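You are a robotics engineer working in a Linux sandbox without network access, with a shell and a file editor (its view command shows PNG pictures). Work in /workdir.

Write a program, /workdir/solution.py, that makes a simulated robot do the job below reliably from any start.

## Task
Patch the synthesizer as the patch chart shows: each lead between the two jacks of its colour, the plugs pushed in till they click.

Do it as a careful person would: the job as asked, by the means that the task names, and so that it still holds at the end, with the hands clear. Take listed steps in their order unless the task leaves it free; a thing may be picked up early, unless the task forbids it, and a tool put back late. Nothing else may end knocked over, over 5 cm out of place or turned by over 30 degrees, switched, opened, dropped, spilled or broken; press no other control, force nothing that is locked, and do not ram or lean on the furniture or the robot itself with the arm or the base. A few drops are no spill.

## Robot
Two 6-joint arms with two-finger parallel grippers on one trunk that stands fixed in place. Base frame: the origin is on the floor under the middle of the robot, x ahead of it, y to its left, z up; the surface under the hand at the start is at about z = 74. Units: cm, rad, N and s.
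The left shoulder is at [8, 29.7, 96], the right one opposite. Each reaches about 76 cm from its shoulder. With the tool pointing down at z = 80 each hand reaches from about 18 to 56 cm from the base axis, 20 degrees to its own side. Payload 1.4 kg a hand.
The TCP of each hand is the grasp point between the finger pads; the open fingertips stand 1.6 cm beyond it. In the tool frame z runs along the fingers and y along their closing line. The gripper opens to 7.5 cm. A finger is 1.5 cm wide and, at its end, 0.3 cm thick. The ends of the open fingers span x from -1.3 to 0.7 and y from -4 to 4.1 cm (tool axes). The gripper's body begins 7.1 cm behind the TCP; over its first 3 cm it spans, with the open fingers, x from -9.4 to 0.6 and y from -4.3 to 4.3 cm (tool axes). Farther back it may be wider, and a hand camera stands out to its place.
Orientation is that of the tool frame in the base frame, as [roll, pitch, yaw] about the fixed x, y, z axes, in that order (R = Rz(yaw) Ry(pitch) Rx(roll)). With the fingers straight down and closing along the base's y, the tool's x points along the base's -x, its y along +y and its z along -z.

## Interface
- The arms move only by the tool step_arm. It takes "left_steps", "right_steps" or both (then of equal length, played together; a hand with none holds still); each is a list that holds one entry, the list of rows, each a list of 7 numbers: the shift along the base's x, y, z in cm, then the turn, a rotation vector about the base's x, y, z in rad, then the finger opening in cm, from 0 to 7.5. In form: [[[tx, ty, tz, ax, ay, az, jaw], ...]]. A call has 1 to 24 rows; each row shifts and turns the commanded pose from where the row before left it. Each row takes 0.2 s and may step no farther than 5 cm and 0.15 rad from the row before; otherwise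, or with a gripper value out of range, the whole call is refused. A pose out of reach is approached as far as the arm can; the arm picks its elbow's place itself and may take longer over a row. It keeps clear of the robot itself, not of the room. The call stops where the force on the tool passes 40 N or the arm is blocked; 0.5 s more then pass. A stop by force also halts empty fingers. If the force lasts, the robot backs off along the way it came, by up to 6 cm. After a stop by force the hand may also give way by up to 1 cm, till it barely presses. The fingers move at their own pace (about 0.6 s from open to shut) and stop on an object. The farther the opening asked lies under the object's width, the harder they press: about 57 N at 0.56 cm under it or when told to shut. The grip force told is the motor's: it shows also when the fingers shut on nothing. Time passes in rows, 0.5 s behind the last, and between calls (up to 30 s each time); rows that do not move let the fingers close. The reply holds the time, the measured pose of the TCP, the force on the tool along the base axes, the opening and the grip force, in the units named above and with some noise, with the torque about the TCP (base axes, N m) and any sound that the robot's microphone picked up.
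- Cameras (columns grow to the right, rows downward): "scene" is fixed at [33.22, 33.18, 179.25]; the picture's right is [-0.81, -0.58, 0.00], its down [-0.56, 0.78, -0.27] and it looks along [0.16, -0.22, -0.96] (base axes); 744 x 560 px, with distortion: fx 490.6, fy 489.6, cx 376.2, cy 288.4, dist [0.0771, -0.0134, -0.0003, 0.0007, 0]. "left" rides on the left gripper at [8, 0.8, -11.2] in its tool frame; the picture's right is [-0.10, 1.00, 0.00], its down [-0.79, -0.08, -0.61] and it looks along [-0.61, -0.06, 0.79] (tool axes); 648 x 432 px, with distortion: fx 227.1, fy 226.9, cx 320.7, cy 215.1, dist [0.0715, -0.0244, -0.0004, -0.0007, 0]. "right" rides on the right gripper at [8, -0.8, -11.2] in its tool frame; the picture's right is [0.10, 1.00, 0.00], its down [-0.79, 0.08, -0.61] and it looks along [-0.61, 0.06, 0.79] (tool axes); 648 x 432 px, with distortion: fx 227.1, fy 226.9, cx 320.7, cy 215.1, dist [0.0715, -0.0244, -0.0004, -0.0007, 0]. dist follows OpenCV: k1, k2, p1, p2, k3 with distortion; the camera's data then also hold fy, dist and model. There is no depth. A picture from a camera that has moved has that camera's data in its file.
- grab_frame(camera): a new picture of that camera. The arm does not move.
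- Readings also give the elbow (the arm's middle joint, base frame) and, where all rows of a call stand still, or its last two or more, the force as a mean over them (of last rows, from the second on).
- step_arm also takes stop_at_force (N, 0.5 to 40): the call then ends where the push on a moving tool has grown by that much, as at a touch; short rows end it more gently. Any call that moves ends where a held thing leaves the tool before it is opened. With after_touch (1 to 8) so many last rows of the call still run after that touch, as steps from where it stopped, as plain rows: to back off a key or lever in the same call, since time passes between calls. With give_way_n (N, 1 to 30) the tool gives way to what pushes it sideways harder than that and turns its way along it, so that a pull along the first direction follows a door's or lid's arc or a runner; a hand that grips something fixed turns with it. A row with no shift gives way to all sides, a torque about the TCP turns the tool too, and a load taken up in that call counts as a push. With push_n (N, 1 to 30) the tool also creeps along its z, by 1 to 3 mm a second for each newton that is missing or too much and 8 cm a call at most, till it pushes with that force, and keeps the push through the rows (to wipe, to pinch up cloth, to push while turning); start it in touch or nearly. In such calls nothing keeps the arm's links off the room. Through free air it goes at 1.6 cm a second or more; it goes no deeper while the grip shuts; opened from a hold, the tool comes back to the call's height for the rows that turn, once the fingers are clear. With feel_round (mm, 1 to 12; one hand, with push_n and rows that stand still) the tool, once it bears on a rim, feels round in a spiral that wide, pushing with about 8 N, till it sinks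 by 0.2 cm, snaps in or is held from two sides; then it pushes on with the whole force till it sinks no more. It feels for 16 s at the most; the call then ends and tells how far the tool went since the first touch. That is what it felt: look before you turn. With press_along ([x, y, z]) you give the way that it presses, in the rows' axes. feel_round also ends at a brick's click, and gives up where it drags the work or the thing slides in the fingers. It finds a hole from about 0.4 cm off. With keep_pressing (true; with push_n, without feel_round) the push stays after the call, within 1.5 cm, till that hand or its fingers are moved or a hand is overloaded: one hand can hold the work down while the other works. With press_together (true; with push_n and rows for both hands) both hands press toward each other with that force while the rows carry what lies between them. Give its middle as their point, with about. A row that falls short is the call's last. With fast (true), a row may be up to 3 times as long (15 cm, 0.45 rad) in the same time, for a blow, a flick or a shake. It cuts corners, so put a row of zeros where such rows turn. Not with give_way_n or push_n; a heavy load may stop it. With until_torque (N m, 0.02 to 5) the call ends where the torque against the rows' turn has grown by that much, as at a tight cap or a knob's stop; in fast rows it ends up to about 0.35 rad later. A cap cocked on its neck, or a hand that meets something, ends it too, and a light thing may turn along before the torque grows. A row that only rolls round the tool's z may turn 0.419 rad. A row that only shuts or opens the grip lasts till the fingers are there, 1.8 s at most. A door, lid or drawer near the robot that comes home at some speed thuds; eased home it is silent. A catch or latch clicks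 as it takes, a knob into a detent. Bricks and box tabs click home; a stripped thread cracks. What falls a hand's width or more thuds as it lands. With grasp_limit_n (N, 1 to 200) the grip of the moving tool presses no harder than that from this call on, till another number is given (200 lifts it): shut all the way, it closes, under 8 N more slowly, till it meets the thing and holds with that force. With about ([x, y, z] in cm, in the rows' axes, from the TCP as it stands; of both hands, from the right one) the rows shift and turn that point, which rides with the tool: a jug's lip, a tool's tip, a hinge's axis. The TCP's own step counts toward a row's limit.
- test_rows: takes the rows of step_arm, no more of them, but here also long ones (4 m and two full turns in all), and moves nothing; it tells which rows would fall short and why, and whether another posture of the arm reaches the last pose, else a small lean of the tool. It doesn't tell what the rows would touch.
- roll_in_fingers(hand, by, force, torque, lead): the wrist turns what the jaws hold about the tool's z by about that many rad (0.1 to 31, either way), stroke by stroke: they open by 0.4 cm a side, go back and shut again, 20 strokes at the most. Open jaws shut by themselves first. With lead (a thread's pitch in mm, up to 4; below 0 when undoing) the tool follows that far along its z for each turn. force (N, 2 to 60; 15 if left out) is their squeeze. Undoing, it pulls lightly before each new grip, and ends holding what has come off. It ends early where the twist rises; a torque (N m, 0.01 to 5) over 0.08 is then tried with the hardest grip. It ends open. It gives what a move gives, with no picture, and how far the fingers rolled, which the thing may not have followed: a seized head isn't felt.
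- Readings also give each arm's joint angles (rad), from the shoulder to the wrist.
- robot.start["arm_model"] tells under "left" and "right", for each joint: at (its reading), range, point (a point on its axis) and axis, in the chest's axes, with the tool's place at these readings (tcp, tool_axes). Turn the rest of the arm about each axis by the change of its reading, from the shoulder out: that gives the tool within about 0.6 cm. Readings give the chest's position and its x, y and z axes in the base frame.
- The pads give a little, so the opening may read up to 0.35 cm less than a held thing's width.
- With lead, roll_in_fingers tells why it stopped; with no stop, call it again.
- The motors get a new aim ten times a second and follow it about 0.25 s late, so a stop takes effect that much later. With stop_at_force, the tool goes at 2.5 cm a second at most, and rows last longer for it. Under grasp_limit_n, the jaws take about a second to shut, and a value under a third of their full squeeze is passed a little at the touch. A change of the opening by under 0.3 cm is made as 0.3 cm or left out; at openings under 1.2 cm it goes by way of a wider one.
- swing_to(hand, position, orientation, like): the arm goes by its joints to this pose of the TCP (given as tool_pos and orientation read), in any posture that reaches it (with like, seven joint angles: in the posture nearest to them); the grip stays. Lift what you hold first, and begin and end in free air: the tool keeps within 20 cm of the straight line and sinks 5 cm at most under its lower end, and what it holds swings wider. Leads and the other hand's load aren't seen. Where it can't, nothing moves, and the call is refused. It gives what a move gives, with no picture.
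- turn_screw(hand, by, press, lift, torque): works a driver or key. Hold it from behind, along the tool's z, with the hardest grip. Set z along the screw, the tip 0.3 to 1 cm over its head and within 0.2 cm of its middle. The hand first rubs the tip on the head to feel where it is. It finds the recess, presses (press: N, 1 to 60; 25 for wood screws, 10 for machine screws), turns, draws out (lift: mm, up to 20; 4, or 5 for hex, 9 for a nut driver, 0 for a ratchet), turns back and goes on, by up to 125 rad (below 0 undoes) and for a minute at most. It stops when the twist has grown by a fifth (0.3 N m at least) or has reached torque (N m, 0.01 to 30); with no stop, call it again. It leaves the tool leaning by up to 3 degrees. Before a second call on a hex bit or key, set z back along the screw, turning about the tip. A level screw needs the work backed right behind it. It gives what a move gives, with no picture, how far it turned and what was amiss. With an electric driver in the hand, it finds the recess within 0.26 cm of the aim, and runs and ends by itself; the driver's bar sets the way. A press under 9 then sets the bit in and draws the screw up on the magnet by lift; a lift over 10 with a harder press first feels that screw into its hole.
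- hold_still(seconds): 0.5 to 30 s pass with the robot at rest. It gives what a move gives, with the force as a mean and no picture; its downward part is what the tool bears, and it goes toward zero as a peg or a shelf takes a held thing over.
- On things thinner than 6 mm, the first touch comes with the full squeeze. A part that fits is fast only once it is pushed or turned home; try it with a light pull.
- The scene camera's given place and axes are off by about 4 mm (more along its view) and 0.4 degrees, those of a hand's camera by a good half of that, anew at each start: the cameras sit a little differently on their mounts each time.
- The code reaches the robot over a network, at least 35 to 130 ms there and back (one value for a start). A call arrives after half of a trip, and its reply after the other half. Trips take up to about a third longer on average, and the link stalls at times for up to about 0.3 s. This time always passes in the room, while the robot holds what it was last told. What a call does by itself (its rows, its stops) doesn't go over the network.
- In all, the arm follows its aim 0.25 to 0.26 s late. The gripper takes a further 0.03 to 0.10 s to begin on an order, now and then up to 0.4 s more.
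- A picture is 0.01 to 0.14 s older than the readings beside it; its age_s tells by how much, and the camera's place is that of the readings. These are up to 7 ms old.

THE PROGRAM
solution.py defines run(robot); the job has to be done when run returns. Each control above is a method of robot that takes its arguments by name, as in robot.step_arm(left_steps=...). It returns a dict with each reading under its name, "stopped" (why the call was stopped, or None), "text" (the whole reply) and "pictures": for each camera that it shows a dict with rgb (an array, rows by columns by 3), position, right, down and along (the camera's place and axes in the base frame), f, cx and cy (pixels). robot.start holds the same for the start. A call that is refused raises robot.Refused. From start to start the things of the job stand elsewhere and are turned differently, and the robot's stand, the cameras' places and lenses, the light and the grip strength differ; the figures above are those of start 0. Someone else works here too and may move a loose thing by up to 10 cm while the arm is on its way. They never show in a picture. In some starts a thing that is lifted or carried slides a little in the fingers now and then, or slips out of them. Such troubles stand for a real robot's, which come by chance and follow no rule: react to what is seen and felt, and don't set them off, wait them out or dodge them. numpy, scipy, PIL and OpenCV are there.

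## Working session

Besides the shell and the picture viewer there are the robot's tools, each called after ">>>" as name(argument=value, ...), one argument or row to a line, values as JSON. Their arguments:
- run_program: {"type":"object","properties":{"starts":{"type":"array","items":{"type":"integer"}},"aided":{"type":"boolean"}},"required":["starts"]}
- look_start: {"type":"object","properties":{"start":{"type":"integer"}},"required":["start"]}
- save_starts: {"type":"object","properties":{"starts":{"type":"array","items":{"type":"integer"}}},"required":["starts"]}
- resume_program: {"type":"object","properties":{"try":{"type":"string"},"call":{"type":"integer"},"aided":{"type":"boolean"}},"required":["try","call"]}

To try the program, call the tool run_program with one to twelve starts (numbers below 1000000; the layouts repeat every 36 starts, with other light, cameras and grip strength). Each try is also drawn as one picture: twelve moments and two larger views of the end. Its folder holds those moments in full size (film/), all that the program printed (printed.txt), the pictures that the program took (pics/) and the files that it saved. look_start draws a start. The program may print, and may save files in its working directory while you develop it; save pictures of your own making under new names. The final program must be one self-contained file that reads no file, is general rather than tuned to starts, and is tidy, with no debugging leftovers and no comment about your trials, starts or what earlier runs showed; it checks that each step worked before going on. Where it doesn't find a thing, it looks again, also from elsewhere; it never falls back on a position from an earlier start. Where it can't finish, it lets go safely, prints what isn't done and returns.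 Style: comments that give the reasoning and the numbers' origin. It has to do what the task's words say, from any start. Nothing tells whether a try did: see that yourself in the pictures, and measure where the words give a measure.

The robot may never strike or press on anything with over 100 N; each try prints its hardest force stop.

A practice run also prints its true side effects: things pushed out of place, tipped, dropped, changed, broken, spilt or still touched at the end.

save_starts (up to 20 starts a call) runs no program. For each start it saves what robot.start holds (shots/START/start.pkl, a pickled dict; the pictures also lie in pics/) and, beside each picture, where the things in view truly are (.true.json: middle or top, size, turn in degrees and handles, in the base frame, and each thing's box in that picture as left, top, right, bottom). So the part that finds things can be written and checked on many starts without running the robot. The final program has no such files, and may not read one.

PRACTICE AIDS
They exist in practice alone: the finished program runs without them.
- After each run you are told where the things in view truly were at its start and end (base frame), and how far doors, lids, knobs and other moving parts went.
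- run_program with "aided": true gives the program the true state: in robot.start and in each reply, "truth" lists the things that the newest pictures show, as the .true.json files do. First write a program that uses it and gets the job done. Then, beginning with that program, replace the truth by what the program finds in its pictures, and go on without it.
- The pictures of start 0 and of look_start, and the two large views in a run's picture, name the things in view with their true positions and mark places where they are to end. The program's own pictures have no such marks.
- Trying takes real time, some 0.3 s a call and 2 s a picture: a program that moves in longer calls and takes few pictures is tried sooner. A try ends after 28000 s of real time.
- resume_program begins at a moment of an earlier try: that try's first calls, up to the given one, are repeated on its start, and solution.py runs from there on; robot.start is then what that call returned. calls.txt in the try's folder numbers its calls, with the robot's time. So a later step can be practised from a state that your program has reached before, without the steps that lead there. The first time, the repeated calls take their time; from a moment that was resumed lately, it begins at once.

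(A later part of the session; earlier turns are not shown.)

```bash
cd /workdir; cat src/d_chart.py src/d_table.py src/f_calib.py src/g_plan.py
```

```text
# ---------------------------------------------------------------- the chart
# Chart frame: origin amid the card's lower edge, x up the card, y to the left. As measured on
# rectified pictures, the card is 30 by 42 cm, leans at 60 degrees and draws the jacks as discs
# of 2 cm, 6.52 by 4.45 cm apart.

CARD_TOP, CARD_HALF, CARD_LEAN = 30., 21., rad(60)


def disc_place(jack):
    return np.array([17.1 + 4.45 * (1 - jack[1]), 6.52 * (2.5 - jack[0]), 0.])


def chart_drawing(scale):
    """The card without its colours: a grey field in columns, the discs' rims and holes, the key."""
    k = 20
    image = np.full((int((CARD_TOP + 2) * k), int((2 * CARD_HALF + 2) * k)), 125, np.uint8)

    def box(x0, x1, y0, y1, grey):
        cv2.rectangle(image, px(x0, y0), px(x1, y1), grey, -1)

    def px(x, y):
        return int(round((CARD_HALF + 1 - y) * k - .5)), int(round((CARD_TOP + 1 - x) * k - .5))

    box(0, CARD_TOP, -CARD_HALF, CARD_HALF, 200)
    box(27.6, 29.4, -7.8, 19.6, 110)
    box(8.9, 27.1, -19.7, 19.7, 160)
    for x in (1.7, 3.6, 5.45, 7.3):
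        for y in (18.85, -1.25):
            box(x - 0.7, x + 0.7, y - 1, y + 1, 100)
            box(x - 0.45, x + 0.45, y - 15, y - 1.5, 120)
    for col, row in GRID:
        x, y, _ = disc_place((col, row))
        word = 0.3 * len(LABELS[row][col])
        cv2.circle(image, px(x, y), k, 100, -1)
        cv2.circle(image, px(x, y), int(0.35 * k), 40, -1)
        box(x - 1.95, x - 1.3, y - word, y + word, 110)
        if row == 0:
            box(24.9, 26.1, y - 2.1, y + 2.1, 100)
    return cv2.resize(image, None, fx=scale / k, fy=scale / k, interpolation=cv2.INTER_AREA)


def search_chart(view, panel):
    """The chart behind the synthesizer: correlation and pose."""
    grey = cv2.GaussianBlur(cv2.cvtColor(view.rgb, cv2.COLOR_RGB2GRAY), (0, 0), 0.7)

    def trial(foot, yaw, scale, template):
        frame = Pose(foot, rot_z(yaw) @ rot_y(-CARD_LEAN))
        image = view.plan(frame, (CARD_TOP + 3.5, CARD_HALF + 21), (CARD_TOP + 7, 2 * CARD_HALF + 42), scale, grey)
        score, row, col = best_match(detail(image, 0.6, 1.5 * scale), template)
        return score, yaw, Pose(frame.at([2.5 - row / scale, 20 - col / scale, 0]), frame.R)

    template = detail(chart_drawing(2), 0.7, 3)
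    best = max((trial([x, panel.p[1], TABLE], yaw, 2, template) for x in np.arange(panel.p[0] + 10, 82, 2)
                for yaw in rad(np.arange(-32, 33, 4))), key=lambda found: found[0])
    template = detail(chart_drawing(4), 0.8, 6)
    for step in (1, 0.5, 0.25):
        _, yaw, pose = best
        best = max((trial([pose.p[0] + dx * step, pose.p[1], TABLE], yaw + rad(dy) * step, 4, template)
                    for dx in (-1, 0, 1) for dy in (-2, 0, 2)), key=lambda found: found[0])
    return best[0], best[2]


def read_chart(view, chart):
    """{colour: its two jacks}, or None unless each colour on the card marks just two discs."""
    tone = tones(view.rgb)
    ring = np.array([0.62 * level(a) for a in np.arange(16) * np.pi / 8])
    marked = {}
    for jack in GRID:
        uv = view.pixel(chart.at(disc_place(jack) + np.vstack([ring, 2.6 * ring])))
        if not view.inside(uv).all():
            return None
        inner, outer = probe(tone, uv[None])[0].reshape(2, -1, 3)
        # The grey field round a disc is its white balance; unused discs are grey, too.
        disc = np.median(inner, 0) - np.percentile(outer, [70, 50, 50], axis=0).diagonal()
        colour = hue_of(disc[1:] + HUES['white'])
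        if colour != 'white' or disc[0] > 0.045:
            marked.setdefault(colour, []).append(jack)
    return marked if marked and all(len(jacks) == 2 for jacks in marked.values()) else None


# ---------------------------------------------------------------- leads on the table

LYING = TABLE + BARREL_RADIUS


def table_chroma(view, panel):
    """The chroma of the bare table beside the synthesizer: the camera's white balance."""
    x, y = np.mgrid[-14:16:0.5, -30:30:0.5]
    beside = (np.abs(y) > HALF + 1) | (x < NEAR - 1)
    uv = view.pixel(panel.at(np.stack([x[beside], y[beside], np.full(beside.sum(), TABLE - PANEL_Z)], -1)))
    tone = probe(tones(cv2.GaussianBlur(view.rgb, (0, 0), 1)), uv[view.inside(uv)][None])[0]
    tone = tone[tone[:, 0] > np.percentile(tone[:, 0], 60) - 0.5]    # not the fingers, not the floor
    return np.median(tone[:, 1:], 0)


def finger_corners(jaw, side):
    """One finger's corners in the tool frame, from the robot's description and its outline in pictures."""
    return np.array([[x, side * (jaw / 2 + y), z] for z, thick, wide in ((1.6, 0.3, -0.5), (-6.4, 3., -9.4))
                     for x in (0.65, wide) for y in (0, thick)])


def outlines(view, panel, chart):
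    """A mask of the pixels that the synthesizer, the chart and the camera's own gripper take up."""
    mask = np.zeros(view.rgb.shape[:2], np.uint8)
    bodies = [panel.at([[x, y, z] for x in (NEAR, FAR) for y in (-HALF, HALF) for z in (0, TABLE - PANEL_Z)]),
              chart.at([[x, y * (CARD_HALF + 1.5), 0] for x in (-1, CARD_TOP + 1) for y in (-1, 1)])]
    if view.hand:
        plate = [[x, y, z] for x in (0.6, -9.4) for y in (-5, 5) for z in (-6.4, -12)]
        bodies += [view.tool.at(part) for part in (finger_corners(view.jaw, 1), finger_corners(view.jaw, -1), plate)]
    for corners in bodies:
        edges = np.array([a + (b - a) * t for a in corners for b in corners for t in (0, 0.17, 0.33, 0.5)])
        edges = edges[view.pose.local(edges)[:, 2] > 3]
        if len(edges):
            cv2.fillConvexPoly(mask, cv2.convexHull(np.int32(view.pixel(edges))), 1)
    return mask


def lying_plugs(view, colour, centre, size, hidden, height=LYING):
    """Plugs of that colour that lie level within a square round the centre: (rating, plug), best first."""
    scale, corner = 4, centre[:2] + size / 2
    ground = Pose([0, 0, height], np.eye(3))
    soft = cv2.GaussianBlur(view.rgb, (0, 0), 0.6)
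    tone = tones(view.plan(ground, corner, (size, size), scale, soft)) - np.float32([0, *view.grey])
    around = cv2.medianBlur(np.uint8(np.clip(tone * 40 + [0, 128, 128], 0, 255)), 21)
    around = (around.astype(np.float32) - np.float32([0, 128, 128])) / 40
    like = likeness(tone, colour, around[..., 0], True).astype(np.float32)
    blob = cv2.GaussianBlur(like, (0, 0), 0.45 * scale) - cv2.GaussianBlur(like, (0, 0), 1.5 * scale)
    blob *= view.plan(ground, corner, (size, size), scale, 1 - hidden)
    rows, cols = np.nonzero((blob == cv2.dilate(blob, np.ones((7, 7)))) & (blob > 0.25))
    found = []
    for k in np.argsort(-blob[rows, cols])[:10]:
        spot = np.r_[corner - (np.array([rows[k], cols[k]]) + .5) / scale, height]
        if any(norm(spot - plug.middle) < 1.9 for _, plug in found):
            continue
        sight = Sight(view, colour, spot, strict=True)
        ways = np.repeat([level(a) for a in np.arange(32) * np.pi / 16], 9, 0)
        middles = spot + ways * np.tile(np.linspace(-1.6, 1.6, 9), 32)[:, None]
        rough = sight.rate(middles, ways, False)
        if rough.max() < 0.6:
            continue
        first = np.argmax(rough)
        opposite = np.argmax(rough - 9 * (ways @ ways[first] > -0.8))
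        plug, rating = max((fit_plug([sight], Plug(middles[n], ways[n]), doubts([0.4, 0.4, 0], [0.2, 0.2, 0]), 300)
                            for n in (first, opposite)), key=lambda fit: fit[1])
        # A plug has one even ground on both sides; floorboards and cardboard have a colour, the table none.
        aside = np.cross(UP, plug.way)
        beside = np.array([[plug.middle + plug.way * a + aside * b for a in range(-2, 6) for b in (-1.5, 1.5)]])
        apart = np.abs(probe(sight.tone, view.pixel(beside))[0] - around[rows[k], cols[k]]) / [0.35, 0.12, 0.12]
        rating -= 0.5 * (apart.max(1) > 1).mean() + np.clip(norm(around[rows[k], cols[k], 1:]) - 0.15, 0, 0.2)
        ends = view.pixel(np.array([plug.middle + plug.way * a for a in (-2.5, 0, 3)]))
        if hue_of(sight.chroma(plug)) == colour and view.inside(ends).all() and not probe(hidden, ends[None]).any():
            found.append((rating, plug))
    return sorted(found, key=lambda pair: -pair[0])


# ---------------------------------------------------------------- calibration

def calibrate(rig, panel, sightings):
    """Fits the joints' zero errors, the cameras' mounts and the synthesizer's place to sightings
    (view, points, pixels) of its jacks. Gives the panel's pose and each sighting's misfit in pixels."""
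    # The doubts are those that the robot's description gives for joints and cameras.
    arm = np.r_[rad([1.5, 1, 1, 3.5, 3.5, 3.5]), [0.2] * 3, [rad(0.25)] * 3]
    doubt = np.r_[arm, arm, [0.4, 0.4, 0.8], [rad(0.4)] * 3, [3, 3, 0.1, 0.15]]
    scene = View(rig.robot.start['pictures']['scene']).pose
    hands = list(rig.hands.values())
    angles = [joints(v.hand.name, v.reading) if v.hand else None for v, _, _ in sightings]
    yaw = np.arctan2(panel.R[1, 0], panel.R[0, 0])

    def unpack(z):
        x = z * doubt
        arms = {h: (x[12 * k:12 * k + 6], h.given_mount.nudged(x[12 * k + 6:12 * k + 12]))
                for k, h in enumerate(hands)}
        return arms, scene.nudged(x[24:30]), panel_pose(panel.p[0] + x[30], panel.p[1] + x[31],
                                                        yaw + x[32], PANEL_Z + x[33])

    def errors(z):
        arms, scene_pose, place = unpack(z)
        for (view, points, pixels), q in zip(sightings, angles):
            pose = scene_pose
            if q is not None:
                offsets, mount = arms[view.hand]
                pose = forward(view.hand.name, q + offsets)[0] * mount
            yield view.moved(pose).pixel(place.at(points)) - pixels

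    def misfit(z):
        # The play of the joints, about 1 mm, shifts all jacks of a picture alike: 1 pixel.
        parts = [np.r_[((e - e.mean(0)) / 0.6).ravel(), e.mean(0) / (0.8 if q is not None else 0.2)]
                 for e, q in zip(errors(z), angles)]
        return np.concatenate(parts + [z])

    z = least_squares(misfit, np.zeros(len(doubt)), loss='soft_l1', f_scale=2., max_nfev=25).x
    arms, rig.scene_pose, place = unpack(z)
    for hand in hands:
        hand.offsets, hand.mount = arms[hand]
    return place, [float(np.sqrt((e ** 2).sum(1).mean())) for e in errors(z)]


def viewpoint(hand, target, heading, lean, distance):
    """A tool pose whose camera has the target amid the part of its picture that the gripper leaves
    free, as near as the arm can get to the wished lean and distance."""
    for more in range(0, 12):
        R = tool(bearing(hand.name, target) + heading * (1 - more / 14), rad(lean + 3 * more))
        pose = placed(R, hand.mount.p, target - R @ unit([-0.27, 0, 1]) * (distance + 0.7 * more))
        if hand.leeway(pose) > 0.1 and min(pose.p[2], pose.at(hand.mount.p)[2]) > PANEL_Z + 7:
            return pose
    return None


def parking(hand):
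    s = SIDE[hand.name]
    return Pose([12, 50 * s, 100], tool(s * rad(60), rad(15)))


def lookout(hand, x, y, lean):
    """A pose from which the hand's camera, about 40 cm up, overlooks the table."""
    p = np.array([x, y * SIDE[hand.name], 102.])
    poses = [Pose(p, tool(0.3 * bearing(hand.name, p), rad(lean + more))) for more in range(0, 30, 3)]
    return next((pose for pose in poses if hand.leeway(pose) > 0.1), poses[-1])


def park(rig, *hands):
    away = {hand: parking(hand) for hand in hands or rig.hands.values() if norm(hand.aim.p - parking(hand).p) > 2}
    if away:
        rig.move(away, speed=30, straight=False, bows={hand: max(0, 112 - hand.aim.p[2]) * 0.6 * UP for hand in away})


def find_synthesizer(rig):
    """Its rough pose, from the scene camera or else from the hands' cameras."""
    park(rig)
    score, panel = search_panel(rig.look())
    for hand in rig.hands.values():
        for lean in (5, 20):
            if score < 0.55:
                rig.move({hand: lookout(hand, 34, 8, lean)}, straight=False)
                score, panel = max((score, panel), search_panel(rig.look(hand)), key=lambda found: found[0])
        park(rig)
    if score < 0.35:
        raise Trouble('the synthesizer is not to be seen')
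    return panel


def survey(rig):
    """Finds the synthesizer and calibrates the arms and the cameras on its jacks."""
    panel = find_synthesizer(rig)
    scene = rig.look()
    seen = fit_panel(scene, panel, (1., 0.005))
    sightings = [(scene,) + seen[1:]] if whole(seen) else []
    rig.grey['scene'] = table_chroma(scene, panel)
    for hand in rig.hands.values():
        taken = 0
        for heading, lean, distance in ((0, 5, 33), (0, 25, 22), (0.8, 15, 27), (0.5, 50, 30),
                                        (-0.5, 50, 30), (-0.8, 15, 27)):
            pose = viewpoint(hand, panel.at([1.5, 0, 0]), heading * SIDE[hand.name], lean, distance)
            if pose is None:
                continue
            rig.move({hand: pose}, speed=30, straight=False)
            view = rig.look(hand)
            seen = fit_panel(view if taken else aim_roughly(view, panel), panel, (2., 0.1))
            if whole(seen) or taken and seen and len(seen[1]) >= 8:
                if not taken:
                    rig.grey[hand.name] = table_chroma(seen[0], panel)
                sightings.append((view,) + seen[1:])
                taken += 1
                panel, misfits = calibrate(rig, panel, sightings)
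        park(rig)
        if taken < 3:
            raise Trouble(f'the {hand.name} camera does not make out the jacks')
    log('misfits', np.round(misfits, 1), [len(s[1]) for s in sightings])
    if max(misfits) > 3:
        raise Trouble('the sightings of the synthesizer disagree')
    return panel


# ---------------------------------------------------------------- grips and places
# A lying plug can only be gripped across, and so it can't be pushed in between its neighbours.
# The hands therefore regrip in the air: while one lets a plug hang by the cable, the other catches
# it by the pin and holds it out, and the first takes it by the barrel, from behind.

Y = np.array([0., 1., 0.])
STATION_X, STATION_Y, STATION_Z = 45., 10., 117.    # a hanging plug's middle, in both arms' reach
CABLE, CABLE_BEND = 27.5, 1.2                       # as measured on hanging leads
SWING_DECAY = 8.                                    # s for a swing to shrink to 1/e


def by_tip(tip, way):
    return Plug(np.asarray(tip) - TO_MIDDLE * unit(way), way)


def pin_grip(slant=rad(27)):
    """The pin's end between the pads; slanted, the barrel stands clear of the widening fingers."""
    return by_tip([0, 0, 0.1], [np.cos(slant), 0, -np.sin(slant)])


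def barrel_grip(lean):
    """The barrel's rear in the fingertips. At a lean of 25 degrees the hand is equally narrow
    before and behind the upright plug, and the fingertips end 0.7 cm above the panel."""
    way = np.array([np.sin(lean), 0, np.cos(lean)])
    return by_tip([-0.55, 0, 0] + 5.4 * way, way)


def flat(plug):
    """A plug in the tool frame as the shut pads must hold it: midway between them."""
    return Plug(plug.middle * (1 - Y), plug.way * (1 - Y))


def hanging(plug):
    """Where the other plug's middle hangs when this one is held."""
    rise = np.arcsin(np.clip(-plug.way[2], -1, 1))
    end = plug.middle - 2.7 * plug.way
    drop = CABLE - CABLE_BEND * (rise + np.pi / 2 + np.cos(rise)) + 2.7
    return end - 2. * plug.way * [1, 1, 0] - drop * UP


def offering(hand):
    """The pose in which the hand lets the free plug hang at the station. A cable that would leave
    the held plug upward could fall to any side, so the hand then rolls it toward the middle."""
    spot = np.array([STATION_X, STATION_Y * SIDE[hand.name], STATION_Z])
    R = tool(bearing(hand.name, spot), rad(112))
    if hand.hold != 'barrel' and hand.plug.way[0] > 0:
        R = R @ rot_z(SIDE[hand.name] * rad(90))
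    return Pose(spot - hanging(hand.plug.under(Pose(np.zeros(3), R))), R)


def facing(hand, point, distance, heading=None):
    """The hand's camera looks at the point from a little below, so that the wall is behind it."""
    heading = bearing(hand.name, point) if heading is None else heading
    R = tool(heading, rad(84))
    return placed(R, hand.mount.p + distance * unit([-0.25, 0, 1]), point)


def handover(taker, holder, place, grip, held):
    """Poses of both hands for passing the holder's plug to the taker at a place. The hands are
    level and some 120 degrees apart, where their fingers clear each other by about 1 cm."""
    ahead = (bearing('left', place) + bearing('right', place)) / 2
    taking = Pose(place, tool(ahead - SIDE[taker.name] * rad(60), rad(80)))
    frame = grip.under(taking).frame(taking.R[:, 1])
    poses = [frame * Pose(np.zeros(3), rot_z(a)) * held.frame(Y).inverse() for a in rad(np.arange(0, 360, 3))]
    return taking, min((pose for pose in poses if pose.R[:, 2] @ taking.R[:, 1] * SIDE[holder.name] < 0),
                       key=lambda pose: abs(pose.R[2, 2]))


def beside(hand, point, height):
    """Where a hand waits with the second plug: clear of the other hand, within the cable's length."""
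    p = np.r_[(point + 15 * unit(SIDE[hand.name] * Y - level(bearing(hand.name, point))))[:2], height]
    lean = np.clip(2 * norm((p - shoulder(hand.name))[:2]) - 20, 25, 55)
    return Pose(p, tool(bearing(hand.name, p), rad(lean)))


def upright(hand, plug, tip, heading=None):
    """The pose that stands the held plug upright with its tip there; at the end of the arm's
    reach the plug may lean a little."""
    heading = bearing(hand.name, tip) if heading is None else heading
    lean = np.arctan2(plug.way[0], plug.way[2])
    poses = [placed(tool(heading, lean + rad(more)), plug.tip, tip) for more in range(0, 16)]
    return next((pose for pose in poses if hand.leeway(pose) > 0.2), poses[-1])


def needed_lean(hand, points):
    """The least lean from 25 degrees on at which the hand reaches 5 cm above all these jacks."""
    for lean in rad(np.arange(25, 60)):
        if all(hand.leeway(placed(tool(bearing(hand.name, p), lean), barrel_grip(lean).tip, p + 5 * UP)) > 0.35
               for p in points):
            break
    return lean


def hand_points(jaw):
    """Points on the gripper's outside, in the tool frame: fingers, plate, motor and camera."""
    corners = [finger_corners(jaw, side) for side in (1, -1)]
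    fingers = [c[:4] + (c[4:] - c[:4]) * t for c in corners for t in (0, 0.15, 0.3, 0.5, 0.75, 1)]
    plate = [[x, y, -8.6] for x in (0.6, -4.4, -9.4) for y in (-4.3, 0, 4.3)]
    motor = [[-4.4 + 3.3 * np.cos(a), 3.3 * np.sin(a), z] for a in np.arange(6) for z in (-13, -19)]
    camera = [[x, y, z] for x in (4, 7.2, 10.2) for y in (-2, 2) for z in (-10.6, -13.6)]
    return np.vstack(fingers + [plate, motor, camera])


def box_distance(points, low, high):
    return np.linalg.norm(np.maximum(np.maximum(low - points, points - high), 0), axis=-1).min()


def room_for(points, panel, chart, seated):
    """How far the points are from the synthesizer with its knobs and plugs, and from the chart."""
    local = panel.local(points)
    return min([box_distance(local, [NEAR, -HALF, -6], [FAR, HALF, 0]),
                box_distance(local, [8.5, -13, 0], [FAR, 13, 2.5]),
                box_distance(chart.local(points), [0, -CARD_HALF, -12], [CARD_TOP, CARD_HALF, 0.5])]
               + [box_distance(local - jack_place(jack), [-1, -1, 0], [1, 1, 6]) for jack in seated])


def pick_choices():
    """(cost, skew, lean, its direction from the bearing), cheapest first. A skew between the fingers
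    and the plug turns the plug as they shut; a lean gives reach, at about 4 mm a degree."""
    leans = [(0, 0)] + [(lean, aside) for lean in range(5, 46, 5) for aside in (0, -30, 30, -60, 60)]
    return sorted((((skew / 22) ** 2 + (lean / 20) ** 2, rad(skew), rad(lean), rad(aside))
                   for skew in range(-40, 41, 10) for lean, aside in leans), key=lambda choice: choice[0])


PICK_CHOICES = pick_choices()
PICK_JAW, PICK_BACK = 2.8, 8.


def plan_pick(hand, plug, room):
    """The best grip across a lying plug's barrel: cost and pose; room(points) tells their clearance."""
    points = hand_points(PICK_JAW)
    along = np.arctan2(plug.way[1], plug.way[0])
    for cost, skew, lean, aside in PICK_CHOICES:
        for flip in (np.pi, 0):
            R = turn(np.cross(level(bearing(hand.name, plug.middle) + aside), UP) * lean) @ tool(along + flip + skew, 0)
            pose = placed(R, [0, 0, 1.05], plug.middle)
            # The lowest fingertip comes down to the surface that the plug lies on, no farther.
            under = plug.middle[2] - BARREL_RADIUS - pose.at(hand_points(1.4))[:, 2].min()
            pose = pose.shifted(R[:, 2] * min(under, 0.1) / R[2, 2] * (under > 0))
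            if min(hand.leeway(pose), hand.leeway(pose.shifted(-PICK_BACK * R[:, 2]))) < 0.1:
                continue
            body = pose.at(points)
            if body[points[:, 2] < -2, 2].min() > TABLE + 1.5 and room(body) > 1.2:
                return cost, pose
    return np.inf, None
```

```bash
cd /workdir; cat dbg.py; cat runs/022_start0/solution.py; echo ------; cat solution.py; echo -----; cat lg.sh ev.sh zs.py; cat dry.py
```

```text
import sys,pickle,time,os
sys.path.insert(0,'/workdir')
import numpy as np
np.set_printoptions(precision=2,suppress=True,linewidth=170)
class Wrap:
    """logs every call to log.txt"""
    def __init__(s,robot):
        s.r=robot; s.start=robot.start; s.Refused=robot.Refused; s.n=0; s.f=open('log.txt','w',buffering=1); s.truth=robot.start.get('truth'); s.t=0
        sys.stdout=s.f
    def __getattr__(s,name):
        def f(**kw):
            r=getattr(s.r,name)(**kw); s.n+=1
            if 'truth' in r: s.truth=r['truth']
            if 't' in r:
                s.t=r['t']
                ex={k[:40]:str(v)[:130] for k,v in r.items() if not any(k.endswith(e) for e in ['tool_pos','orientation','ft_force','wrist_torque','grip_width','grasp_force','joint angles','elbow',"tool's z of",'mean force']) and k not in ('text','t','pictures','truth','chest position','chest axes') and v is not None}
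                hs=[h for h in ('left','right') if h+'_steps' in kw] or ['left','right']
                print(f"  #{s.n} {r['t']}",*[f"{h[0]}:{r[h+'_tool_pos']} F{r[h+'_ft_force']} w{r[h+'_grip_width']}" for h in hs],{k:v for k,v in kw.items() if 'steps' not in k} or '',ex or '')
            else: print(f'  #{s.n}',name,kw)
            return r
        return f
def say(*a): print(*a,file=sys.__stdout__); print(*a)
def save(obj,name): pickle.dump(obj,open(name,'wb'))
def state(rig,robot,name,*more):
    save((robot.n,{n:{k:v for k,v in h.__dict__.items()} for n,h in rig.hands.items()},rig.scene_pose,more),name+'.pkl'); print('STATE',name,robot.n)
def restore(robot,f):
    import core
    n,hs,sp,more=pickle.load(open(f,'rb'))
    rig=object.__new__(core.Rig); rig.robot=robot; rig.scene_pose=sp; rig.hands={}; robot.n=n
    for k,d in hs.items(): h=object.__new__(core.Hand); h.__dict__=d; rig.hands[k]=h
    return (rig,)+more
def precal(rig,k):
    p,hs,rig.scene_pose=pickle.load(open(f'/workdir/cal{k}.pkl','rb'))
    for n,(o,m) in hs.items(): rig.hands[n].offsets,rig.hands[n].mount=o,m
    return p
def plugs(robot,colour):
    return sorted([np.array(t['centre']) for t in robot.truth if t['name']==colour+' plug'],key=lambda c:c[2])
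def startno(): return int(os.getcwd().split('start')[-1])
def keep(view,name):
    import cv2
    save((view.pose,{k:v for k,v in view.picture.items()},getattr(view,'reading',None),getattr(getattr(view,'hand',None),'name',None)),name+'.view')
def getview(f):
    import core
    pose,pic,reading,hand=pickle.load(open(f,'rb')); v=core.View(pic,pose); v.reading=reading; v.handname=hand; return v
def tile(ims,cols,out):
    import cv2
    H=max(i.shape[0] for i in ims); W=max(i.shape[1] for i in ims)
    ims=[cv2.copyMakeBorder(np.ascontiguousarray(i),0,H-i.shape[0],0,W-i.shape[1],0) for i in ims]
    while len(ims)%cols: ims.append(np.zeros_like(ims[0]))
    cv2.imwrite(out,np.vstack([np.hstack(ims[k:k+cols]) for k in range(0,len(ims),cols)])[...,::-1],[1,90])
def draw(im,view,plug,k=1,col=(0,255,255),off=(0,0)):
    import core,cv2
    s=object.__new__(core.Sight); s.view=view
    for u in (core.RIM@s.anchors(plug.middle[None],plug.way[None]))[0]:
        cv2.circle(im,tuple(int(round(x)) for x in ((u-off+.5)*k-.5)*16),8 if k<2 else 14,col,-1,cv2.LINE_AA,4)
def zoom(view,plugs,text='',half=50,k=3):
    import cv2
    c=np.clip(view.pixel(plugs[0].middle+plugs[0].way*0.9),half,np.array(view.rgb.shape[1::-1])-half).astype(int)-half
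    im=cv2.resize(view.rgb[c[1]:c[1]+2*half,c[0]:c[0]+2*half],None,fx=k,fy=k,interpolation=cv2.INTER_CUBIC)
    for p,col in zip(plugs,[(0,255,255),(255,255,0),(255,0,0)]): draw(im,view,p,k,col,c)
    cv2.putText(im,text,(3,12),0,0.42,(255,255,0),1); return im
def loadpic(f):
    import json,cv2
    p=json.load(open(f[:-4]+'.json')); p['rgb']=cv2.imread(f)[...,::-1].copy(); return p
ZOOMS=[]
def hook(robot):
    import core
    def trace(views,fits,guess):
        for v,(p,r) in zip(views,fits):
            ZOOMS.append(zoom(v,[p],f'#{robot.n} {v.hand.name[0] if v.hand else "s"} {r:.2f}',45,2.5))
            os.makedirs('z',exist_ok=True); import cv2; cv2.imwrite(f'z/{robot.n:04d}_{len(ZOOMS):03d}.jpg',ZOOMS[-1][...,::-1])
    core.trace=trace; core.mark=lambda job,c: dump(job,robot,c)
def dump(job,robot,name):
    r=job.rig.robot; job.rig.robot=None
    os.makedirs('st',exist_ok=True); save((robot.n,job),f'st/{robot.n}.pkl'); job.rig.robot=r; print('STATE',name,robot.n,[(h.name,h.hold) for h in job.hands],'t',robot.t,'real',round(time.time()-T0))
def undump(robot,f):
    n,job=pickle.load(open(f,'rb')); job.rig.robot=robot; robot.n=n; return job
T0=time.time()
def quick(robot,k):
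    import core
    rig=core.Rig(robot); job=core.Job(rig); job.panel=precal(rig,k); job.chart=pickle.load(open(f'/workdir/data/{k}_chartpose.pkl','rb'))
    job.patch=dict(red=[(0,0),(1,2)],yellow=[(0,1),(3,0)],green=[(0,2),(2,2)],blue=[(1,1),(4,1)],pink=[(1,0),(2,0)],purple=[(2,1),(4,0)],orange=[(3,1),(5,2)],white=[(5,0),(4,2)])
    for n in rig.grey: rig.grey[n]=core.table_chroma(getview(f'/workdir/data/{k}_{n if n=="scene" else n+"0"}.view'),job.panel)
    return job
import sys; sys.path.insert(0,'/workdir')
from dbg import *
from core import *
A='green orange red white blue yellow purple pink'.split(); B='pink yellow purple blue red white orange green'.split()
def run(robot):
    k=startno(); robot=Wrap(robot); hook(robot); job=quick(robot,k)
    try:
        for c in (B if k in (2,7) else A): job.patch_lead(c)
    except Trouble as e: say('gave up',c,e); return
    park(job.rig); job.rig.look(); say('done',robot.t,round(time.time()-T0))
------
import sys; sys.path.insert(0,'/workdir')
from dbg import *
from core import *
import cv2
IM=[]
def shot(job,hand,cam,jack,text):
    rig=job.rig; v=rig.look(cam); s=fit_panel(v,job.panel,(0.5,0.02)); spot=job.spot(jack)
    c=np.clip(v.pixel(spot+0.8*UP),35,np.array(v.rgb.shape[1::-1])-35).astype(int)-35; k=4
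    im=cv2.resize(v.rgb[c[1]:c[1]+70,c[0]:c[0]+70],None,fx=k,fy=k,interpolation=cv2.INTER_CUBIC)
    draw(im,v,hand.plug.under(hand.pose),k,(0,255,255),c)
    if s:
        for u in s[0].pixel(np.array([spot+0.95*level(a) for a in np.arange(0,6.2,0.4)]+[spot])): cv2.circle(im,tuple(int(round(x)) for x in ((u-c+.5)*k-.5)*16),14,(255,255,0),-1,cv2.LINE_AA,4)
    e=hand.pose.at(hand.plug.tip)-spot+(job.drift(hand,v) if cam is hand else 0)
    say(text,cam.name,e@rot_z(bearing(hand.name,spot)),hand.force)
    cv2.putText(im,text,(3,12),0,0.45,(255,255,0),1); IM.append(im); tile(IM,5,'/workdir/v/a.jpg'); keep(v,f'v{len(IM)}'); return e
def run(robot):
    robot=Wrap(robot); hook(robot); job=undump(robot,'/workdir/runs/022_start6/st/42.pkl'); rig=job.rig
    hand,helper=rig.hands['right'],rig.hands['left']; jack=(0,2); spot=job.spot(jack); heading=bearing(hand.name,spot)
    say(hand.plug.tip,hand.plug.way)
    rig.go({hand: Pose(spot + 45 * UP - 4 * level(heading), tool(heading, rad(80))), helper: beside(helper, spot, 113)})
    rig.go({hand: placed(tool(heading, rad(50)), hand.plug.tip, spot + 17 * UP), helper: beside(helper, spot, 103)})
    rig.go({hand: upright(hand, hand.plug, spot + 9 * UP), helper: beside(helper, spot, 95)})
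    rig.go({hand: upright(hand, hand.plug, spot + 2.5 * UP)}, speed=10)
    e=shot(job,hand,hand,jack,'2.5')
    for i in range(3):
        rig.go({hand:hand.aim.shifted(0.5*UP-e)},speed=4); e=shot(job,hand,hand,jack,'hover')
    shot(job,hand,helper,jack,'side')
    rig.send({hand:[hand.aim]*6},push_n=5,press_along=[0,0,-1]); shot(job,hand,hand,jack,'touch'); shot(job,hand,helper,jack,'side')
    rig.send({hand:[hand.aim]*2},push_n=22,feel_round=8,press_along=[0,0,-1]); say(rig.heard,rig.stopped); shot(job,hand,hand,jack,'felt'); shot(job,hand,helper,jack,'side')
-----
#!/bin/bash
# compact log: no plain calls
grep -v -E "grab_frame|^  #[0-9]+ [0-9.]+( [lr]:\[[^]]*\] F\[[^]]*\] w[-0-9.]+)+ *$" $1/log.txt | sed -e 's/np.float64//g; s/array//g; s/  */ /g' | cut -c1-${2:-220}
#!/bin/bash
# events only
grep -E "^STATE|lead:|^pushed|^caught|^inspected|^no panel|stopped': '[^s]|force|heard': '[^s]|out of reach" $1/log.txt | grep -v feel_round | awk '/^STATE/{if($2!=c){printf "\n[%s #%s t%s] ",$2,$3,$(NF-2)}; c=$2; n=$3; next} /^caught/{printf "c%s ",$2; next} /^pushed/{s=$0; gsub(/ +/," ",s); if(s~/snap/) printf "SNAP "; else printf "%s ",s; next} {s=$0; gsub(/ +/," ",s); printf "<#%s %s> ",n,substr(s,1,'${2:-60}')}'; echo
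import sys,glob,cv2
from dbg import tile
fs=sorted(glob.glob(sys.argv[1]+'/z/*.jpg')); a,b=(int(x) for x in sys.argv[2:4]) if len(sys.argv)>2 else (0,9999)
tile([cv2.imread(f)[...,::-1] for f in fs if a<=int(f.split('/')[-1][:4])<=b][:30],6,'/workdir/v/a.jpg')
# kinematic check of parking etc. without the simulator
from dbg import *
from core import *
from scipy.spatial.transform import Rotation as Ro
class Fake:
    def __init__(s,k):
        s.start=pickle.load(open(f'shots/{k}/start.pkl','rb')); s.state={k:v for k,v in s.start.items() if k!='pictures'}; s.state['stopped']=None; s.t=0; s.trail=[]
    def step_arm(s,**kw):
        for n in ('left','right'):
            if n+'_steps' in kw:
                p=Pose(s.state[n+'_tool_pos'],Ro.from_euler('xyz',s.state[n+'_orientation']).as_matrix())
                for r in kw[n+'_steps'][0]:
                    p=p.nudged(np.array(r[:6])); s.trail.append((n,p))
                    if leeway(joints(n,p))<-0.005: print('LIMIT',n,p.p,joints(n,p))
                s.state[n+'_tool_pos']=p.p; s.state[n+'_orientation']=Ro.from_matrix(p.R).as_euler('xyz'); rows=len(kw[n+'_steps'][0])
        s.t+=0.2*rows+0.6
        return s.state
if __name__=='__main__':
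    r=Fake(0); rig=Rig(r); precal(rig,0); park(rig); print(r.t,[p.p.round() for n,p in r.trail if n=='right'][::2]); r.trail=[]
    R=rig.hands['right']; rig.go({R:Pose([42,-23,84],tool(2,0))},straight=False,bows={R:12*UP}); print(r.t,[p.p.round() for n,p in r.trail if n=='right'][::2])
```

```bash
cd /workdir; ls runs | tail -20; for s in 0 2 3 4 7; do echo == $s; ./lg.sh runs/022_start$s 260 | grep -B12 "missed the pin" | head -24 | cut -c1-230; done
```

```text
019_start25
019_start30
019_start34
019_start4
019_start6
019_start8
020_start0
021_start0
021_start2
021_start3
021_start4
021_start6
021_start7
022_start0
022_start2
022_start3
022_start4
022_start6
022_start7
023_start6
== 0
STATE red 185 [('left', None), ('right', None)] t 336.8 real 1243
lying red [((1.23), ([ 44.85, -26.44, 74.7 ])), ((1.2), ([ 49.04, -26.19, 74.7 ]))]
lying red [((1.18), ([ 49.02, -26.14, 74.7 ])), ((1.06), ([ 44.87, -26.52, 74.7 ])), ((1.06), ([ 44.86, -26.56, 74.7 ]))]
picked 1.25 [-0.21 0.05 1. ]
STATE red 195 [('left', None), ('right', 'across')] t 356.9 real 1276
watch [(1.07, ([ 47.66, -15.3 , 124.07]), ([-0.22, 0.09, -0.97])), (1.08, ([ 47.88, -13.94, 124.21]), ([-0.19, 0.13, -0.97]))]
watch [(0.95, ([ 48.28, -14.93, 124.17]), ([-0.26, 0.16, -0.95])), (1.01, ([ 48.67, -15.66, 124.15]), ([-0.18, 0.05, -0.98])), (1.0, ([ 48.42, -15.37, 124.17]), ([-0.18, 0.04, -0.98]))]
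swing 0.8574500753525108
 #205 384.9 l:[41.41, -9.62, 120.98] F[-0.6, 1.1, 0.3] w4.98 r:[45.79, -15.55, 143.7] F[-0.8, -0.4, -1.0] w1.25 {'seconds': 9.860016306557425} 
watch [(0.98, ([ 48.55, -15.3 , 124.2 ]), ([-0.16, 0.02, -0.99])), (0.99, ([ 48.59, -15.4 , 124.18]), ([-0.17, 0.03, -0.98])), (0.98, ([ 48.53, -15.34, 124.18]), ([-0.16, 0.02, -0.99]))]
swing 0.05000360672068421
caught 0.0
red lead: the fingers missed the pin
 #214 393.9 l:[46.84, -15.13, 121.33] F[0.4, -0.4, -0.8] w5.02 r:[45.8, -15.54, 143.69] F[-0.7, -0.1, -0.2] w1.25 {'seconds': 1.0} 
STATE red 217 [('left', None), ('right', 'across')] t 397.3 real 1415
watch [(1.06, ([ 47.41, -13.68, 123.92]), ([-0.22, 0.12, -0.97])), (1.05, ([ 47.08, -13.35, 123.68]), ([-0.23, 0.13, -0.96]))]
watch [(1.01, ([ 48.53, -14.87, 123.82]), ([-0.19, 0.05, -0.98])), (1.01, ([ 48.52, -14.89, 123.8 ]), ([-0.19, 0.06, -0.98])), (1.02, ([ 48.53, -14.91, 123.81]), ([-0.19, 0.06, -0.98]))]
swing 0.015152456337025347
caught 0.0
red lead: the fingers missed the pin
 #229 412.9 l:[46.74, -14.62, 120.97] F[-1.8, 0.4, -0.4] w5.05 r:[45.83, -15.46, 143.53] F[0.3, 0.1, -0.3] w1.25 {'seconds': 1.0} 
STATE red 232 [('left', None), ('right', 'across')] t 416.3 real 1489
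watch [(1.07, ([ 47.58, -13.85, 124.1 ]), ([-0.2 , 0.11, -0.97])), (1.07, ([ 47.63, -14.57, 124.05]), ([-0.2 , 0.09, -0.98]))]
watch [(0.95, ([ 48.55, -14.79, 124.07]), ([-0.18, 0.04, -0.98])), (1.02, ([ 48.63, -15.31, 124.09]), ([-0.17, 0.04, -0.98])), (1.0, ([ 48.66, -14.97, 124.1 ]), ([-0.17, 0.02, -0.99]))]
== 2
swing 0.004588211887048112
caught 0.46
STATE white 657 [('left', 'pin'), ('right', 'across')] t 1351.4 real 5135
STATE white 660 [('left', 'pin'), ('right', None)] t 1358.1 real 5153
in holder 0.51 [-3.08 0.03 4.2 ] [-3.51 0. 3.09] [ 0.88 -0. -0.47] [ 0.76 0. -0.65]
in holder 0.5 [-2.97 0.2 4.16] [-3.51 0. 3.09] [ 0.88 -0.02 -0.48] [ 0.76 0. -0.65]
taken 1.25 [ 1.73 -0. 4.86] [ 0.43 -0. 0.9 ] [1.73 0. 4.89]
STATE white 669 [('left', None), ('right', 'barrel')] t 1368.7 real 5183
watch [(0.77, ([ 43.99, -9.01, 118.08]), ([ 0.26, 0.27, -0.93])), (0.77, ([ 43.79, -8.8 , 118.16]), ([ 0.21, 0.33, -0.92]))]
watch [(0.91, ([ 43.4 , -8.53, 118.15]), ([ 0.13, 0.34, -0.93])), (0.91, ([ 43.43, -8.53, 118.17]), ([ 0.13, 0.34, -0.93])), (0.92, ([ 43.4 , -8.52, 118.16]), ([ 0.13, 0.36, -0.93]))]
swing 0.05592925164313969
caught 0.0
white lead: the fingers missed the pin
 #681 1384.0 l:[43.55, -7.26, 114.14] F[-0.4, -0.1, 0.1] w4.98 r:[48.27, -8.44, 143.25] F[-0.3, -1.0, -1.3] w1.25 {'seconds': 1.0} 
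STATE white 684 [('left', None), ('right', 'barrel')] t 1387.4 real 5236
watch [(0.78, ([ 43.84, -8.8 , 117.93]), ([ 0.17, 0.36, -0.92])), (0.78, ([ 43.5 , -8.78, 117.91]), ([ 0.16, 0.35, -0.92]))]
watch [(0.93, ([ 43.37, -8.48, 117.95]), ([ 0.12, 0.35, -0.93])), (0.87, ([ 43.66, -8.44, 117.93]), ([ 0.12, 0.35, -0.93])), (0.93, ([ 43.55, -8.46, 117.96]), ([ 0.13, 0.35, -0.93]))]
swing 0.16159153059500006
caught 0.0
white lead: the fingers missed the pin
 #696 1402.6 l:[43.58, -7.22, 114.01] F[-0.1, 0.4, 0.1] w5.02 r:[48.3, -8.43, 142.97] F[1.5, 0.0, 0.7] w1.25 {'seconds': 1.0} 
STATE white 699 [('left', None), ('right', 'barrel')] t 1406.0 real 5298
watch [(0.78, ([ 43.75, -9.02, 118.04]), ([ 0.2 , 0.33, -0.92])), (0.79, ([ 43.96, -9.07, 118.07]), ([ 0.26, 0.28, -0.92]))]
watch [(0.96, ([ 43.35, -8.53, 118.06]), ([ 0.13, 0.35, -0.93])), (0.95, ([ 43.4 , -8.58, 118.1 ]), ([ 0.15, 0.34, -0.93])), (0.93, ([ 43.38, -8.53, 118.08]), ([ 0.14, 0.34, -0.93]))]
== 3
STATE white 290 [('left', None), ('right', None)] t 502.6 real 1840
lying white [((1.08), ([ 34.46, -25.76, 74.7 ])), ((1.07), ([ 30.45, -27.03, 74.7 ])), ((0.68), ([ 34.74, -42.15, 74.7 ])), ((0.61), ([ 4.48, -28.15, 74.7 ]))]
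lying white [((1.02), ([ 30.2 , -27.12, 74.7 ])), ((0.83), ([ 34.19, -25.76, 74.7 ])), ((0.46), ([ 39.45, -32.97, 74.7 ]))]
lying white [((0.92), ([ 34.12, -25.77, 74.7 ])), ((0.83), ([ 30.27, -27.13, 74.7 ]))]
lying white [((0.99), ([ 30.18, -27.14, 74.7 ])), ((0.8), ([ 34.14, -25.73, 74.7 ])), ((0.7), ([ 38.51, -23.33, 74.7 ]))]
lying white [((0.93), ([ 34.14, -25.84, 74.7 ])), ((0.85), ([ 30.23, -27.2 , 74.7 ])), ((0.7), ([ 38.52, -23.35, 74.7 ])), ((0.69), ([ 42.49, -23.27, 74.7 ]))]
picked 1.24 [0.03 0.04 1.04]
STATE white 308 [('left', None), ('right', 'across')] t 527.2 real 1891
watch [(0.45, ([ 45.75, -11.28, 121.34]), ([-0.07, 0.14, -0.99])), (0.46, ([ 45.85, -11.27, 121.2 ]), ([-0.09, 0.17, -0.98]))]
watch [(0.96, ([ 46.5 , -11.95, 121.26]), ([-0.04, 0.11, -0.99])), (0.95, ([ 46.45, -11.96, 121.26]), ([-0.05, 0.12, -0.99])), (0.96, ([ 46.47, -11.96, 121.26]), ([-0.04, 0.11, -0.99]))]
swing 0.07994194377208227
caught 0.0
white lead: the fingers missed the pin
 #323 552.0 l:[45.61, -11.83, 117.64] F[-0.6, 0.4, -0.7] w5.0 r:[46.28, -14.75, 143.7] F[-1.1, -1.0, -1.6] w1.24 {'seconds': 1.0} 
STATE white 326 [('left', None), ('right', 'across')] t 555.4 real 1961
watch [(0.85, ([ 34.45, -6.32, 110.48]), ([ 0.3 , 0.21, -0.93])), (0.83, ([ 35.3 , -8.22, 110.19]), ([ 0.24, 0.36, -0.9 ]))]
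white lead: the left hand cannot reach [ 32. -2. 106.]
 #330 562.3 l:[35.74, -2.37, 121.51] F[-0.2, 0.7, -0.6] w5.0 r:[46.39, -14.65, 143.61] F[0.8, 0.4, 1.3] w1.24 {'seconds': 1.0} 
STATE white 333 [('left', None), ('right', 'across')] t 565.7 real 1984
watch [(0.48, ([ 46.29, -11.61, 121.02]), ([-0.08, 0.14, -0.99])), (0.48, ([ 46.34, -11.66, 121.06]), ([-0.06, 0.13, -0.99]))]
watch [(0.94, ([ 46.66, -11.76, 121.03]), ([-0.05, 0.11, -0.99])), (0.92, ([ 46.62, -11.69, 121.06]), ([-0.09, 0.15, -0.99])), (0.93, ([ 46.64, -11.71, 121.02]), ([-0.07, 0.13, -0.99]))]
swing 0.15770516251186656
caught 0.0
white lead: the fingers missed the pin
== 4
in holder 0.24 [-3.76 -0.06 1.2 ] [-3.98 -0. 1.38] [ 0.92 -0. -0.39] [ 0.95 0. -0.31]
green lead: the offered plug is not to be seen
 #71 140.5 l:[40.77, 8.66, 98.39] F[-0.6, 0.2, 0.5] w0.0 r:[30.91, 0.62, 102.41] F[1.0, 1.0, 0.8] w3.37 {'seconds': 1.0} 
STATE green 74 [('left', None), ('right', None)] t 144.2 real 528
drift 10 [ 0.13 -0. 0.13]
 #82 161.6 l:[38.84, 4.83, 88.07] F[0.4, -0.3, -1.9] w1.29 {'heard': 'pop'}
STATE green 82 [('left', 'barrel'), ('right', None)] t 161.6 real 572
watch [(1.13, ([ 47.95, 7.03, 123.56]), ([ 0.27, -0.58, -0.77])), (1.11, ([ 48.9 , 5.2 , 123.39]), ([-0.29, -0.68, -0.67]))]
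watch [(1.06, ([ 49.44, 6.53, 123.51]), ([-0.06, -0.67, -0.74])), (1.05, ([ 48.72, 5.73, 123.5 ]), ([ 0.05, -0.66, -0.75])), (1.06, ([ 48.82, 6.6 , 123.53]), ([-0.02, -0.67, -0.74]))]
swing 0.5161398698974884
 #92 183.6 l:[47.03, 7.18, 144.1] F[-1.3, 0.4, -2.1] w1.29 r:[44.43, -2.87, 119.06] F[-0.4, 0.4, 0.0] w4.96 {'seconds': 5.799335012643648} 
caught 0.0
green lead: the fingers missed the pin
 #97 190.7 l:[47.03, 7.19, 144.11] F[-1.3, -0.3, -1.0] w1.29 r:[50.0, 2.39, 119.06] F[-0.5, -0.3, -0.7] w4.96 {'seconds': 1.0} 
STATE green 100 [('left', 'barrel'), ('right', None)] t 194.0 real 694
watch [(0.93, ([ 45.21, 4.06, 121.88]), ([-0.14, -0.69, -0.71])), (1.08, ([ 47.48, 5.69, 123.06]), ([-0.02, -0.67, -0.74]))]
watch [(1.01, ([ 48.37, 5.51, 122.56]), ([-0.19, -0.67, -0.71])), (1.0, ([ 48.4 , 5.5 , 122.55]), ([-0.2 , -0.67, -0.71])), (1.0, ([ 48.4 , 5.48, 122.54]), ([-0.2 , -0.67, -0.71]))]
swing 0.02436277486111508
caught 0.0
green lead: the fingers missed the pin
 #112 209.4 l:[47.13, 7.12, 143.91] F[-0.7, 0.4, 0.3] w1.26 r:[48.54, 1.65, 118.31] F[0.4, -0.8, 0.1] w5.03 {'seconds': 1.0} 
STATE green 115 [('left', 'barrel'), ('right', None)] t 212.8 real 771
watch [(1.04, ([ 46.75, 5.2 , 122.65]), ([-0.17, -0.68, -0.71])), (1.05, ([ 47.78, 6.02, 123.28]), ([ 0.19, -0.63, -0.75]))]
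watch [(1.02, ([ 48.81, 5.99, 123.05]), ([-0.02, -0.66, -0.75])), (1.02, ([ 48.9 , 5.98, 123.01]), ([-0.06, -0.67, -0.74])), (1.07, ([ 48.53, 5.89, 123.02]), ([ 0.3 , -0.61, -0.73]))]
== 7
swing 0.24088583511909928
caught 0.5
STATE yellow 93 [('left', 'across'), ('right', 'pin')] t 152.7 real 501
STATE yellow 96 [('left', None), ('right', 'pin')] t 159.3 real 522
in holder 1.31 [-3.37 0.14 3.1 ] [-4.15 0. 2.29] [ 0.89 -0. -0.46] [ 0.89 -0. -0.47]
in holder 1.22 [-4. 0.68 3.09] [-4.15 0. 2.29] [ 0.89 -0.02 -0.45] [ 0.89 -0. -0.47]
taken 1.25 [ 1.72 -0. 4.81] [ 0.42 -0. 0.91] [1.73 0. 4.89]
STATE yellow 105 [('left', 'barrel'), ('right', None)] t 169.8 real 556
watch [(1.2, ([ 45.23, 9.65, 118.18]), ([-0.62, 0.41, -0.67])), (1.21, ([ 45.04, 9.32, 118.19]), ([-0.64, 0.39, -0.66]))]
watch [(1.09, ([ 44.81, 9.09, 118.22]), ([-0.51, 0.48, -0.71])), (1.08, ([ 44.82, 9.09, 118.22]), ([-0.51, 0.46, -0.73])), (1.09, ([ 44.81, 9.05, 118.21]), ([-0.52, 0.43, -0.74]))]
swing 0.13829267834957382
caught 0.0
yellow lead: the fingers missed the pin
 #117 184.6 l:[48.45, 8.6, 143.03] F[-0.6, 1.1, -1.1] w1.25 r:[40.53, 11.77, 116.88] F[1.1, 0.1, 0.1] w5.05 {'seconds': 1.0} 
STATE yellow 120 [('left', 'barrel'), ('right', None)] t 188.1 real 608
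watch [(1.21, ([ 45.27, 9.27, 118.23]), ([-0.62, 0.42, -0.66])), (1.2, ([ 45.2 , 9.21, 118.22]), ([-0.63, 0.41, -0.66]))]
watch [(1.1, ([ 44.72, 9.09, 118.2 ]), ([-0.48, 0.54, -0.69])), (1.09, ([ 44.79, 9.05, 118.28]), ([-0.51, 0.46, -0.73])), (1.09, ([ 44.78, 9.03, 118.27]), ([-0.52, 0.42, -0.74]))]
swing 0.32001383656669413
 #128 199.0 l:[48.45, 8.61, 143.07] F[-0.1, 1.1, 0.7] w1.27 r:[36.72, 7.47, 116.84] F[0.3, -0.7, 0.8] w5.05 {'seconds': 1.975226530141237} 
caught 0.0
yellow lead: the fingers missed the pin
```

```bash
cd /workdir; cat runs/023_start6/log.txt | cut -c1-330 | grep -v grab_frame; cat ins.py; python3 ins.py 2>&1 | head -70
```

```text
[ 1.75 -0.    4.9 ] [ 0.42 -0.    0.91]
  #43 69.2 l:[32.48, 23.56, 112.03] F[0.1, -0.4, -0.4] w0.47 r:[36.62, 7.22, 125.14] F[-1.3, -2.4, -3.2] w1.25  
  #44 71.2 l:[32.32, 23.53, 102.02] F[2.4, -0.6, 2.5] w0.47 r:[37.8, 8.69, 101.66] F[-0.8, -1.8, 0.3] w1.25  
  #45 73.0 l:[32.22, 23.6, 94.03] F[0.2, -1.3, 0.4] w0.47 r:[39.27, 10.5, 93.99] F[-5.7, -7.2, -2.6] w1.25  
  #46 74.3 r:[39.29, 10.54, 87.59] F[0.0, 0.2, 0.4] w1.25  
drift 8 [-0.15 -0.02 -0.08]
2.5 right [-0.13 -0.03  2.67] [0.  0.2 0.4]
  #48 75.7 r:[39.37, 10.68, 85.35] F[-4.3, -5.0, -0.9] w1.25  
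drift 9 [-0.15 -0.09 -0.06]
hover right [-0.04 -0.05  0.45] [-4.3 -5.  -0.9]
  #50 76.7 r:[39.37, 10.68, 85.37] F[-2.2, -2.1, 1.2] w1.25  
drift 9 [-0.15 -0.09 -0.07]
hover right [-0.04 -0.05  0.46] [-2.2 -2.1  1.2]
  #52 77.6 r:[39.36, 10.84, 85.44] F[-3.6, -3.0, 0.0] w1.25  
drift 9 [-0.04 -0.13 -0.12]
hover right [ 0.13 -0.05  0.48] [-3.6 -3.   0. ]
side left [0.26 0.01 0.6 ] [-3.6 -3.   0. ]
  #55 79.7 r:[39.32, 10.82, 84.75] F[-2.0, -2.6, 7.4] w1.25 {'push_n': 5, 'press_along': [0, 0, -1]} 
drift 9 [-0.06 -0.14  0.07]
touch right [ 0.07 -0.02 -0.02] [-1.54 -1.58  5.05]
side left [ 0.21  0.03 -0.09] [-1.54 -1.58  5.05]
  #58 87.7 r:[39.23, 10.69, 81.92] F[-1.2, -1.2, 2.7] w1.25 {'push_n': 22, 'feel_round': 8, 'press_along': [0, 0, -1]} {'stopped': 'stopped in row 2 (right hand): it sank and bears again, or is held from two sides; the commanded pose is now the measured one', 'the right tool went since the first touc': '[-0.14, -0.09, -2.88]', '
snap stopped in row 2 (right hand): it sank and bears again, or is held from two sides; the commanded pose is now the measured one
drift 8 [-0.06 -0.04 -0.04]
felt right [-0.02  0.08 -2.96] [-1.31 -1.26  9.9 ]
side left [ 0.05  0.06 -2.92] [-1.31 -1.26  9.9 ]
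import re,sys,pickle,glob,numpy as np
from dbg import *
from core import *
V=lambda s: np.array([float(x) for x in s.replace(',',' ').split()])
for d in sys.argv[1:]:
    L=open(d+'/log.txt').read().split('\n'); tp=0; cnt=0
    for i,l in enumerate(L):
        if l.startswith('STATE'): c=l.split()[1]; cnt=0
        if l.startswith('slide'): sl=l[5:]
        if l.startswith(('drift','no panel')): dr=l[5:]
        m=re.match(r'  #(\d+) ([\d.]+) (\w):\[([^]]*)\] F\[([^]]*)\]',l)
        if m:
            if 'feel_round' in l:
                h='left' if m.group(3)=='l' else 'right'; R=rot_z(bearing(h,V(m.group(4)))); cnt+=1
                bp=V(re.search(r'\[(.*)\]',L[i-1]).group(1)); p=V(re.search(r'\[(.*)\]',L[i+1]).group(1))
                if cnt<3 or 'snap' in L[i+1]: print(d[-2:],c[:3],m.group(1),h[0],'%4.1fs'%(float(m.group(2))-tp),'bef',bp@R,'end',p@R,'SNAP' if 'snap' in L[i+1] else '    ','sl',sl,'dr',dr)
            tp=float(m.group(2))
```

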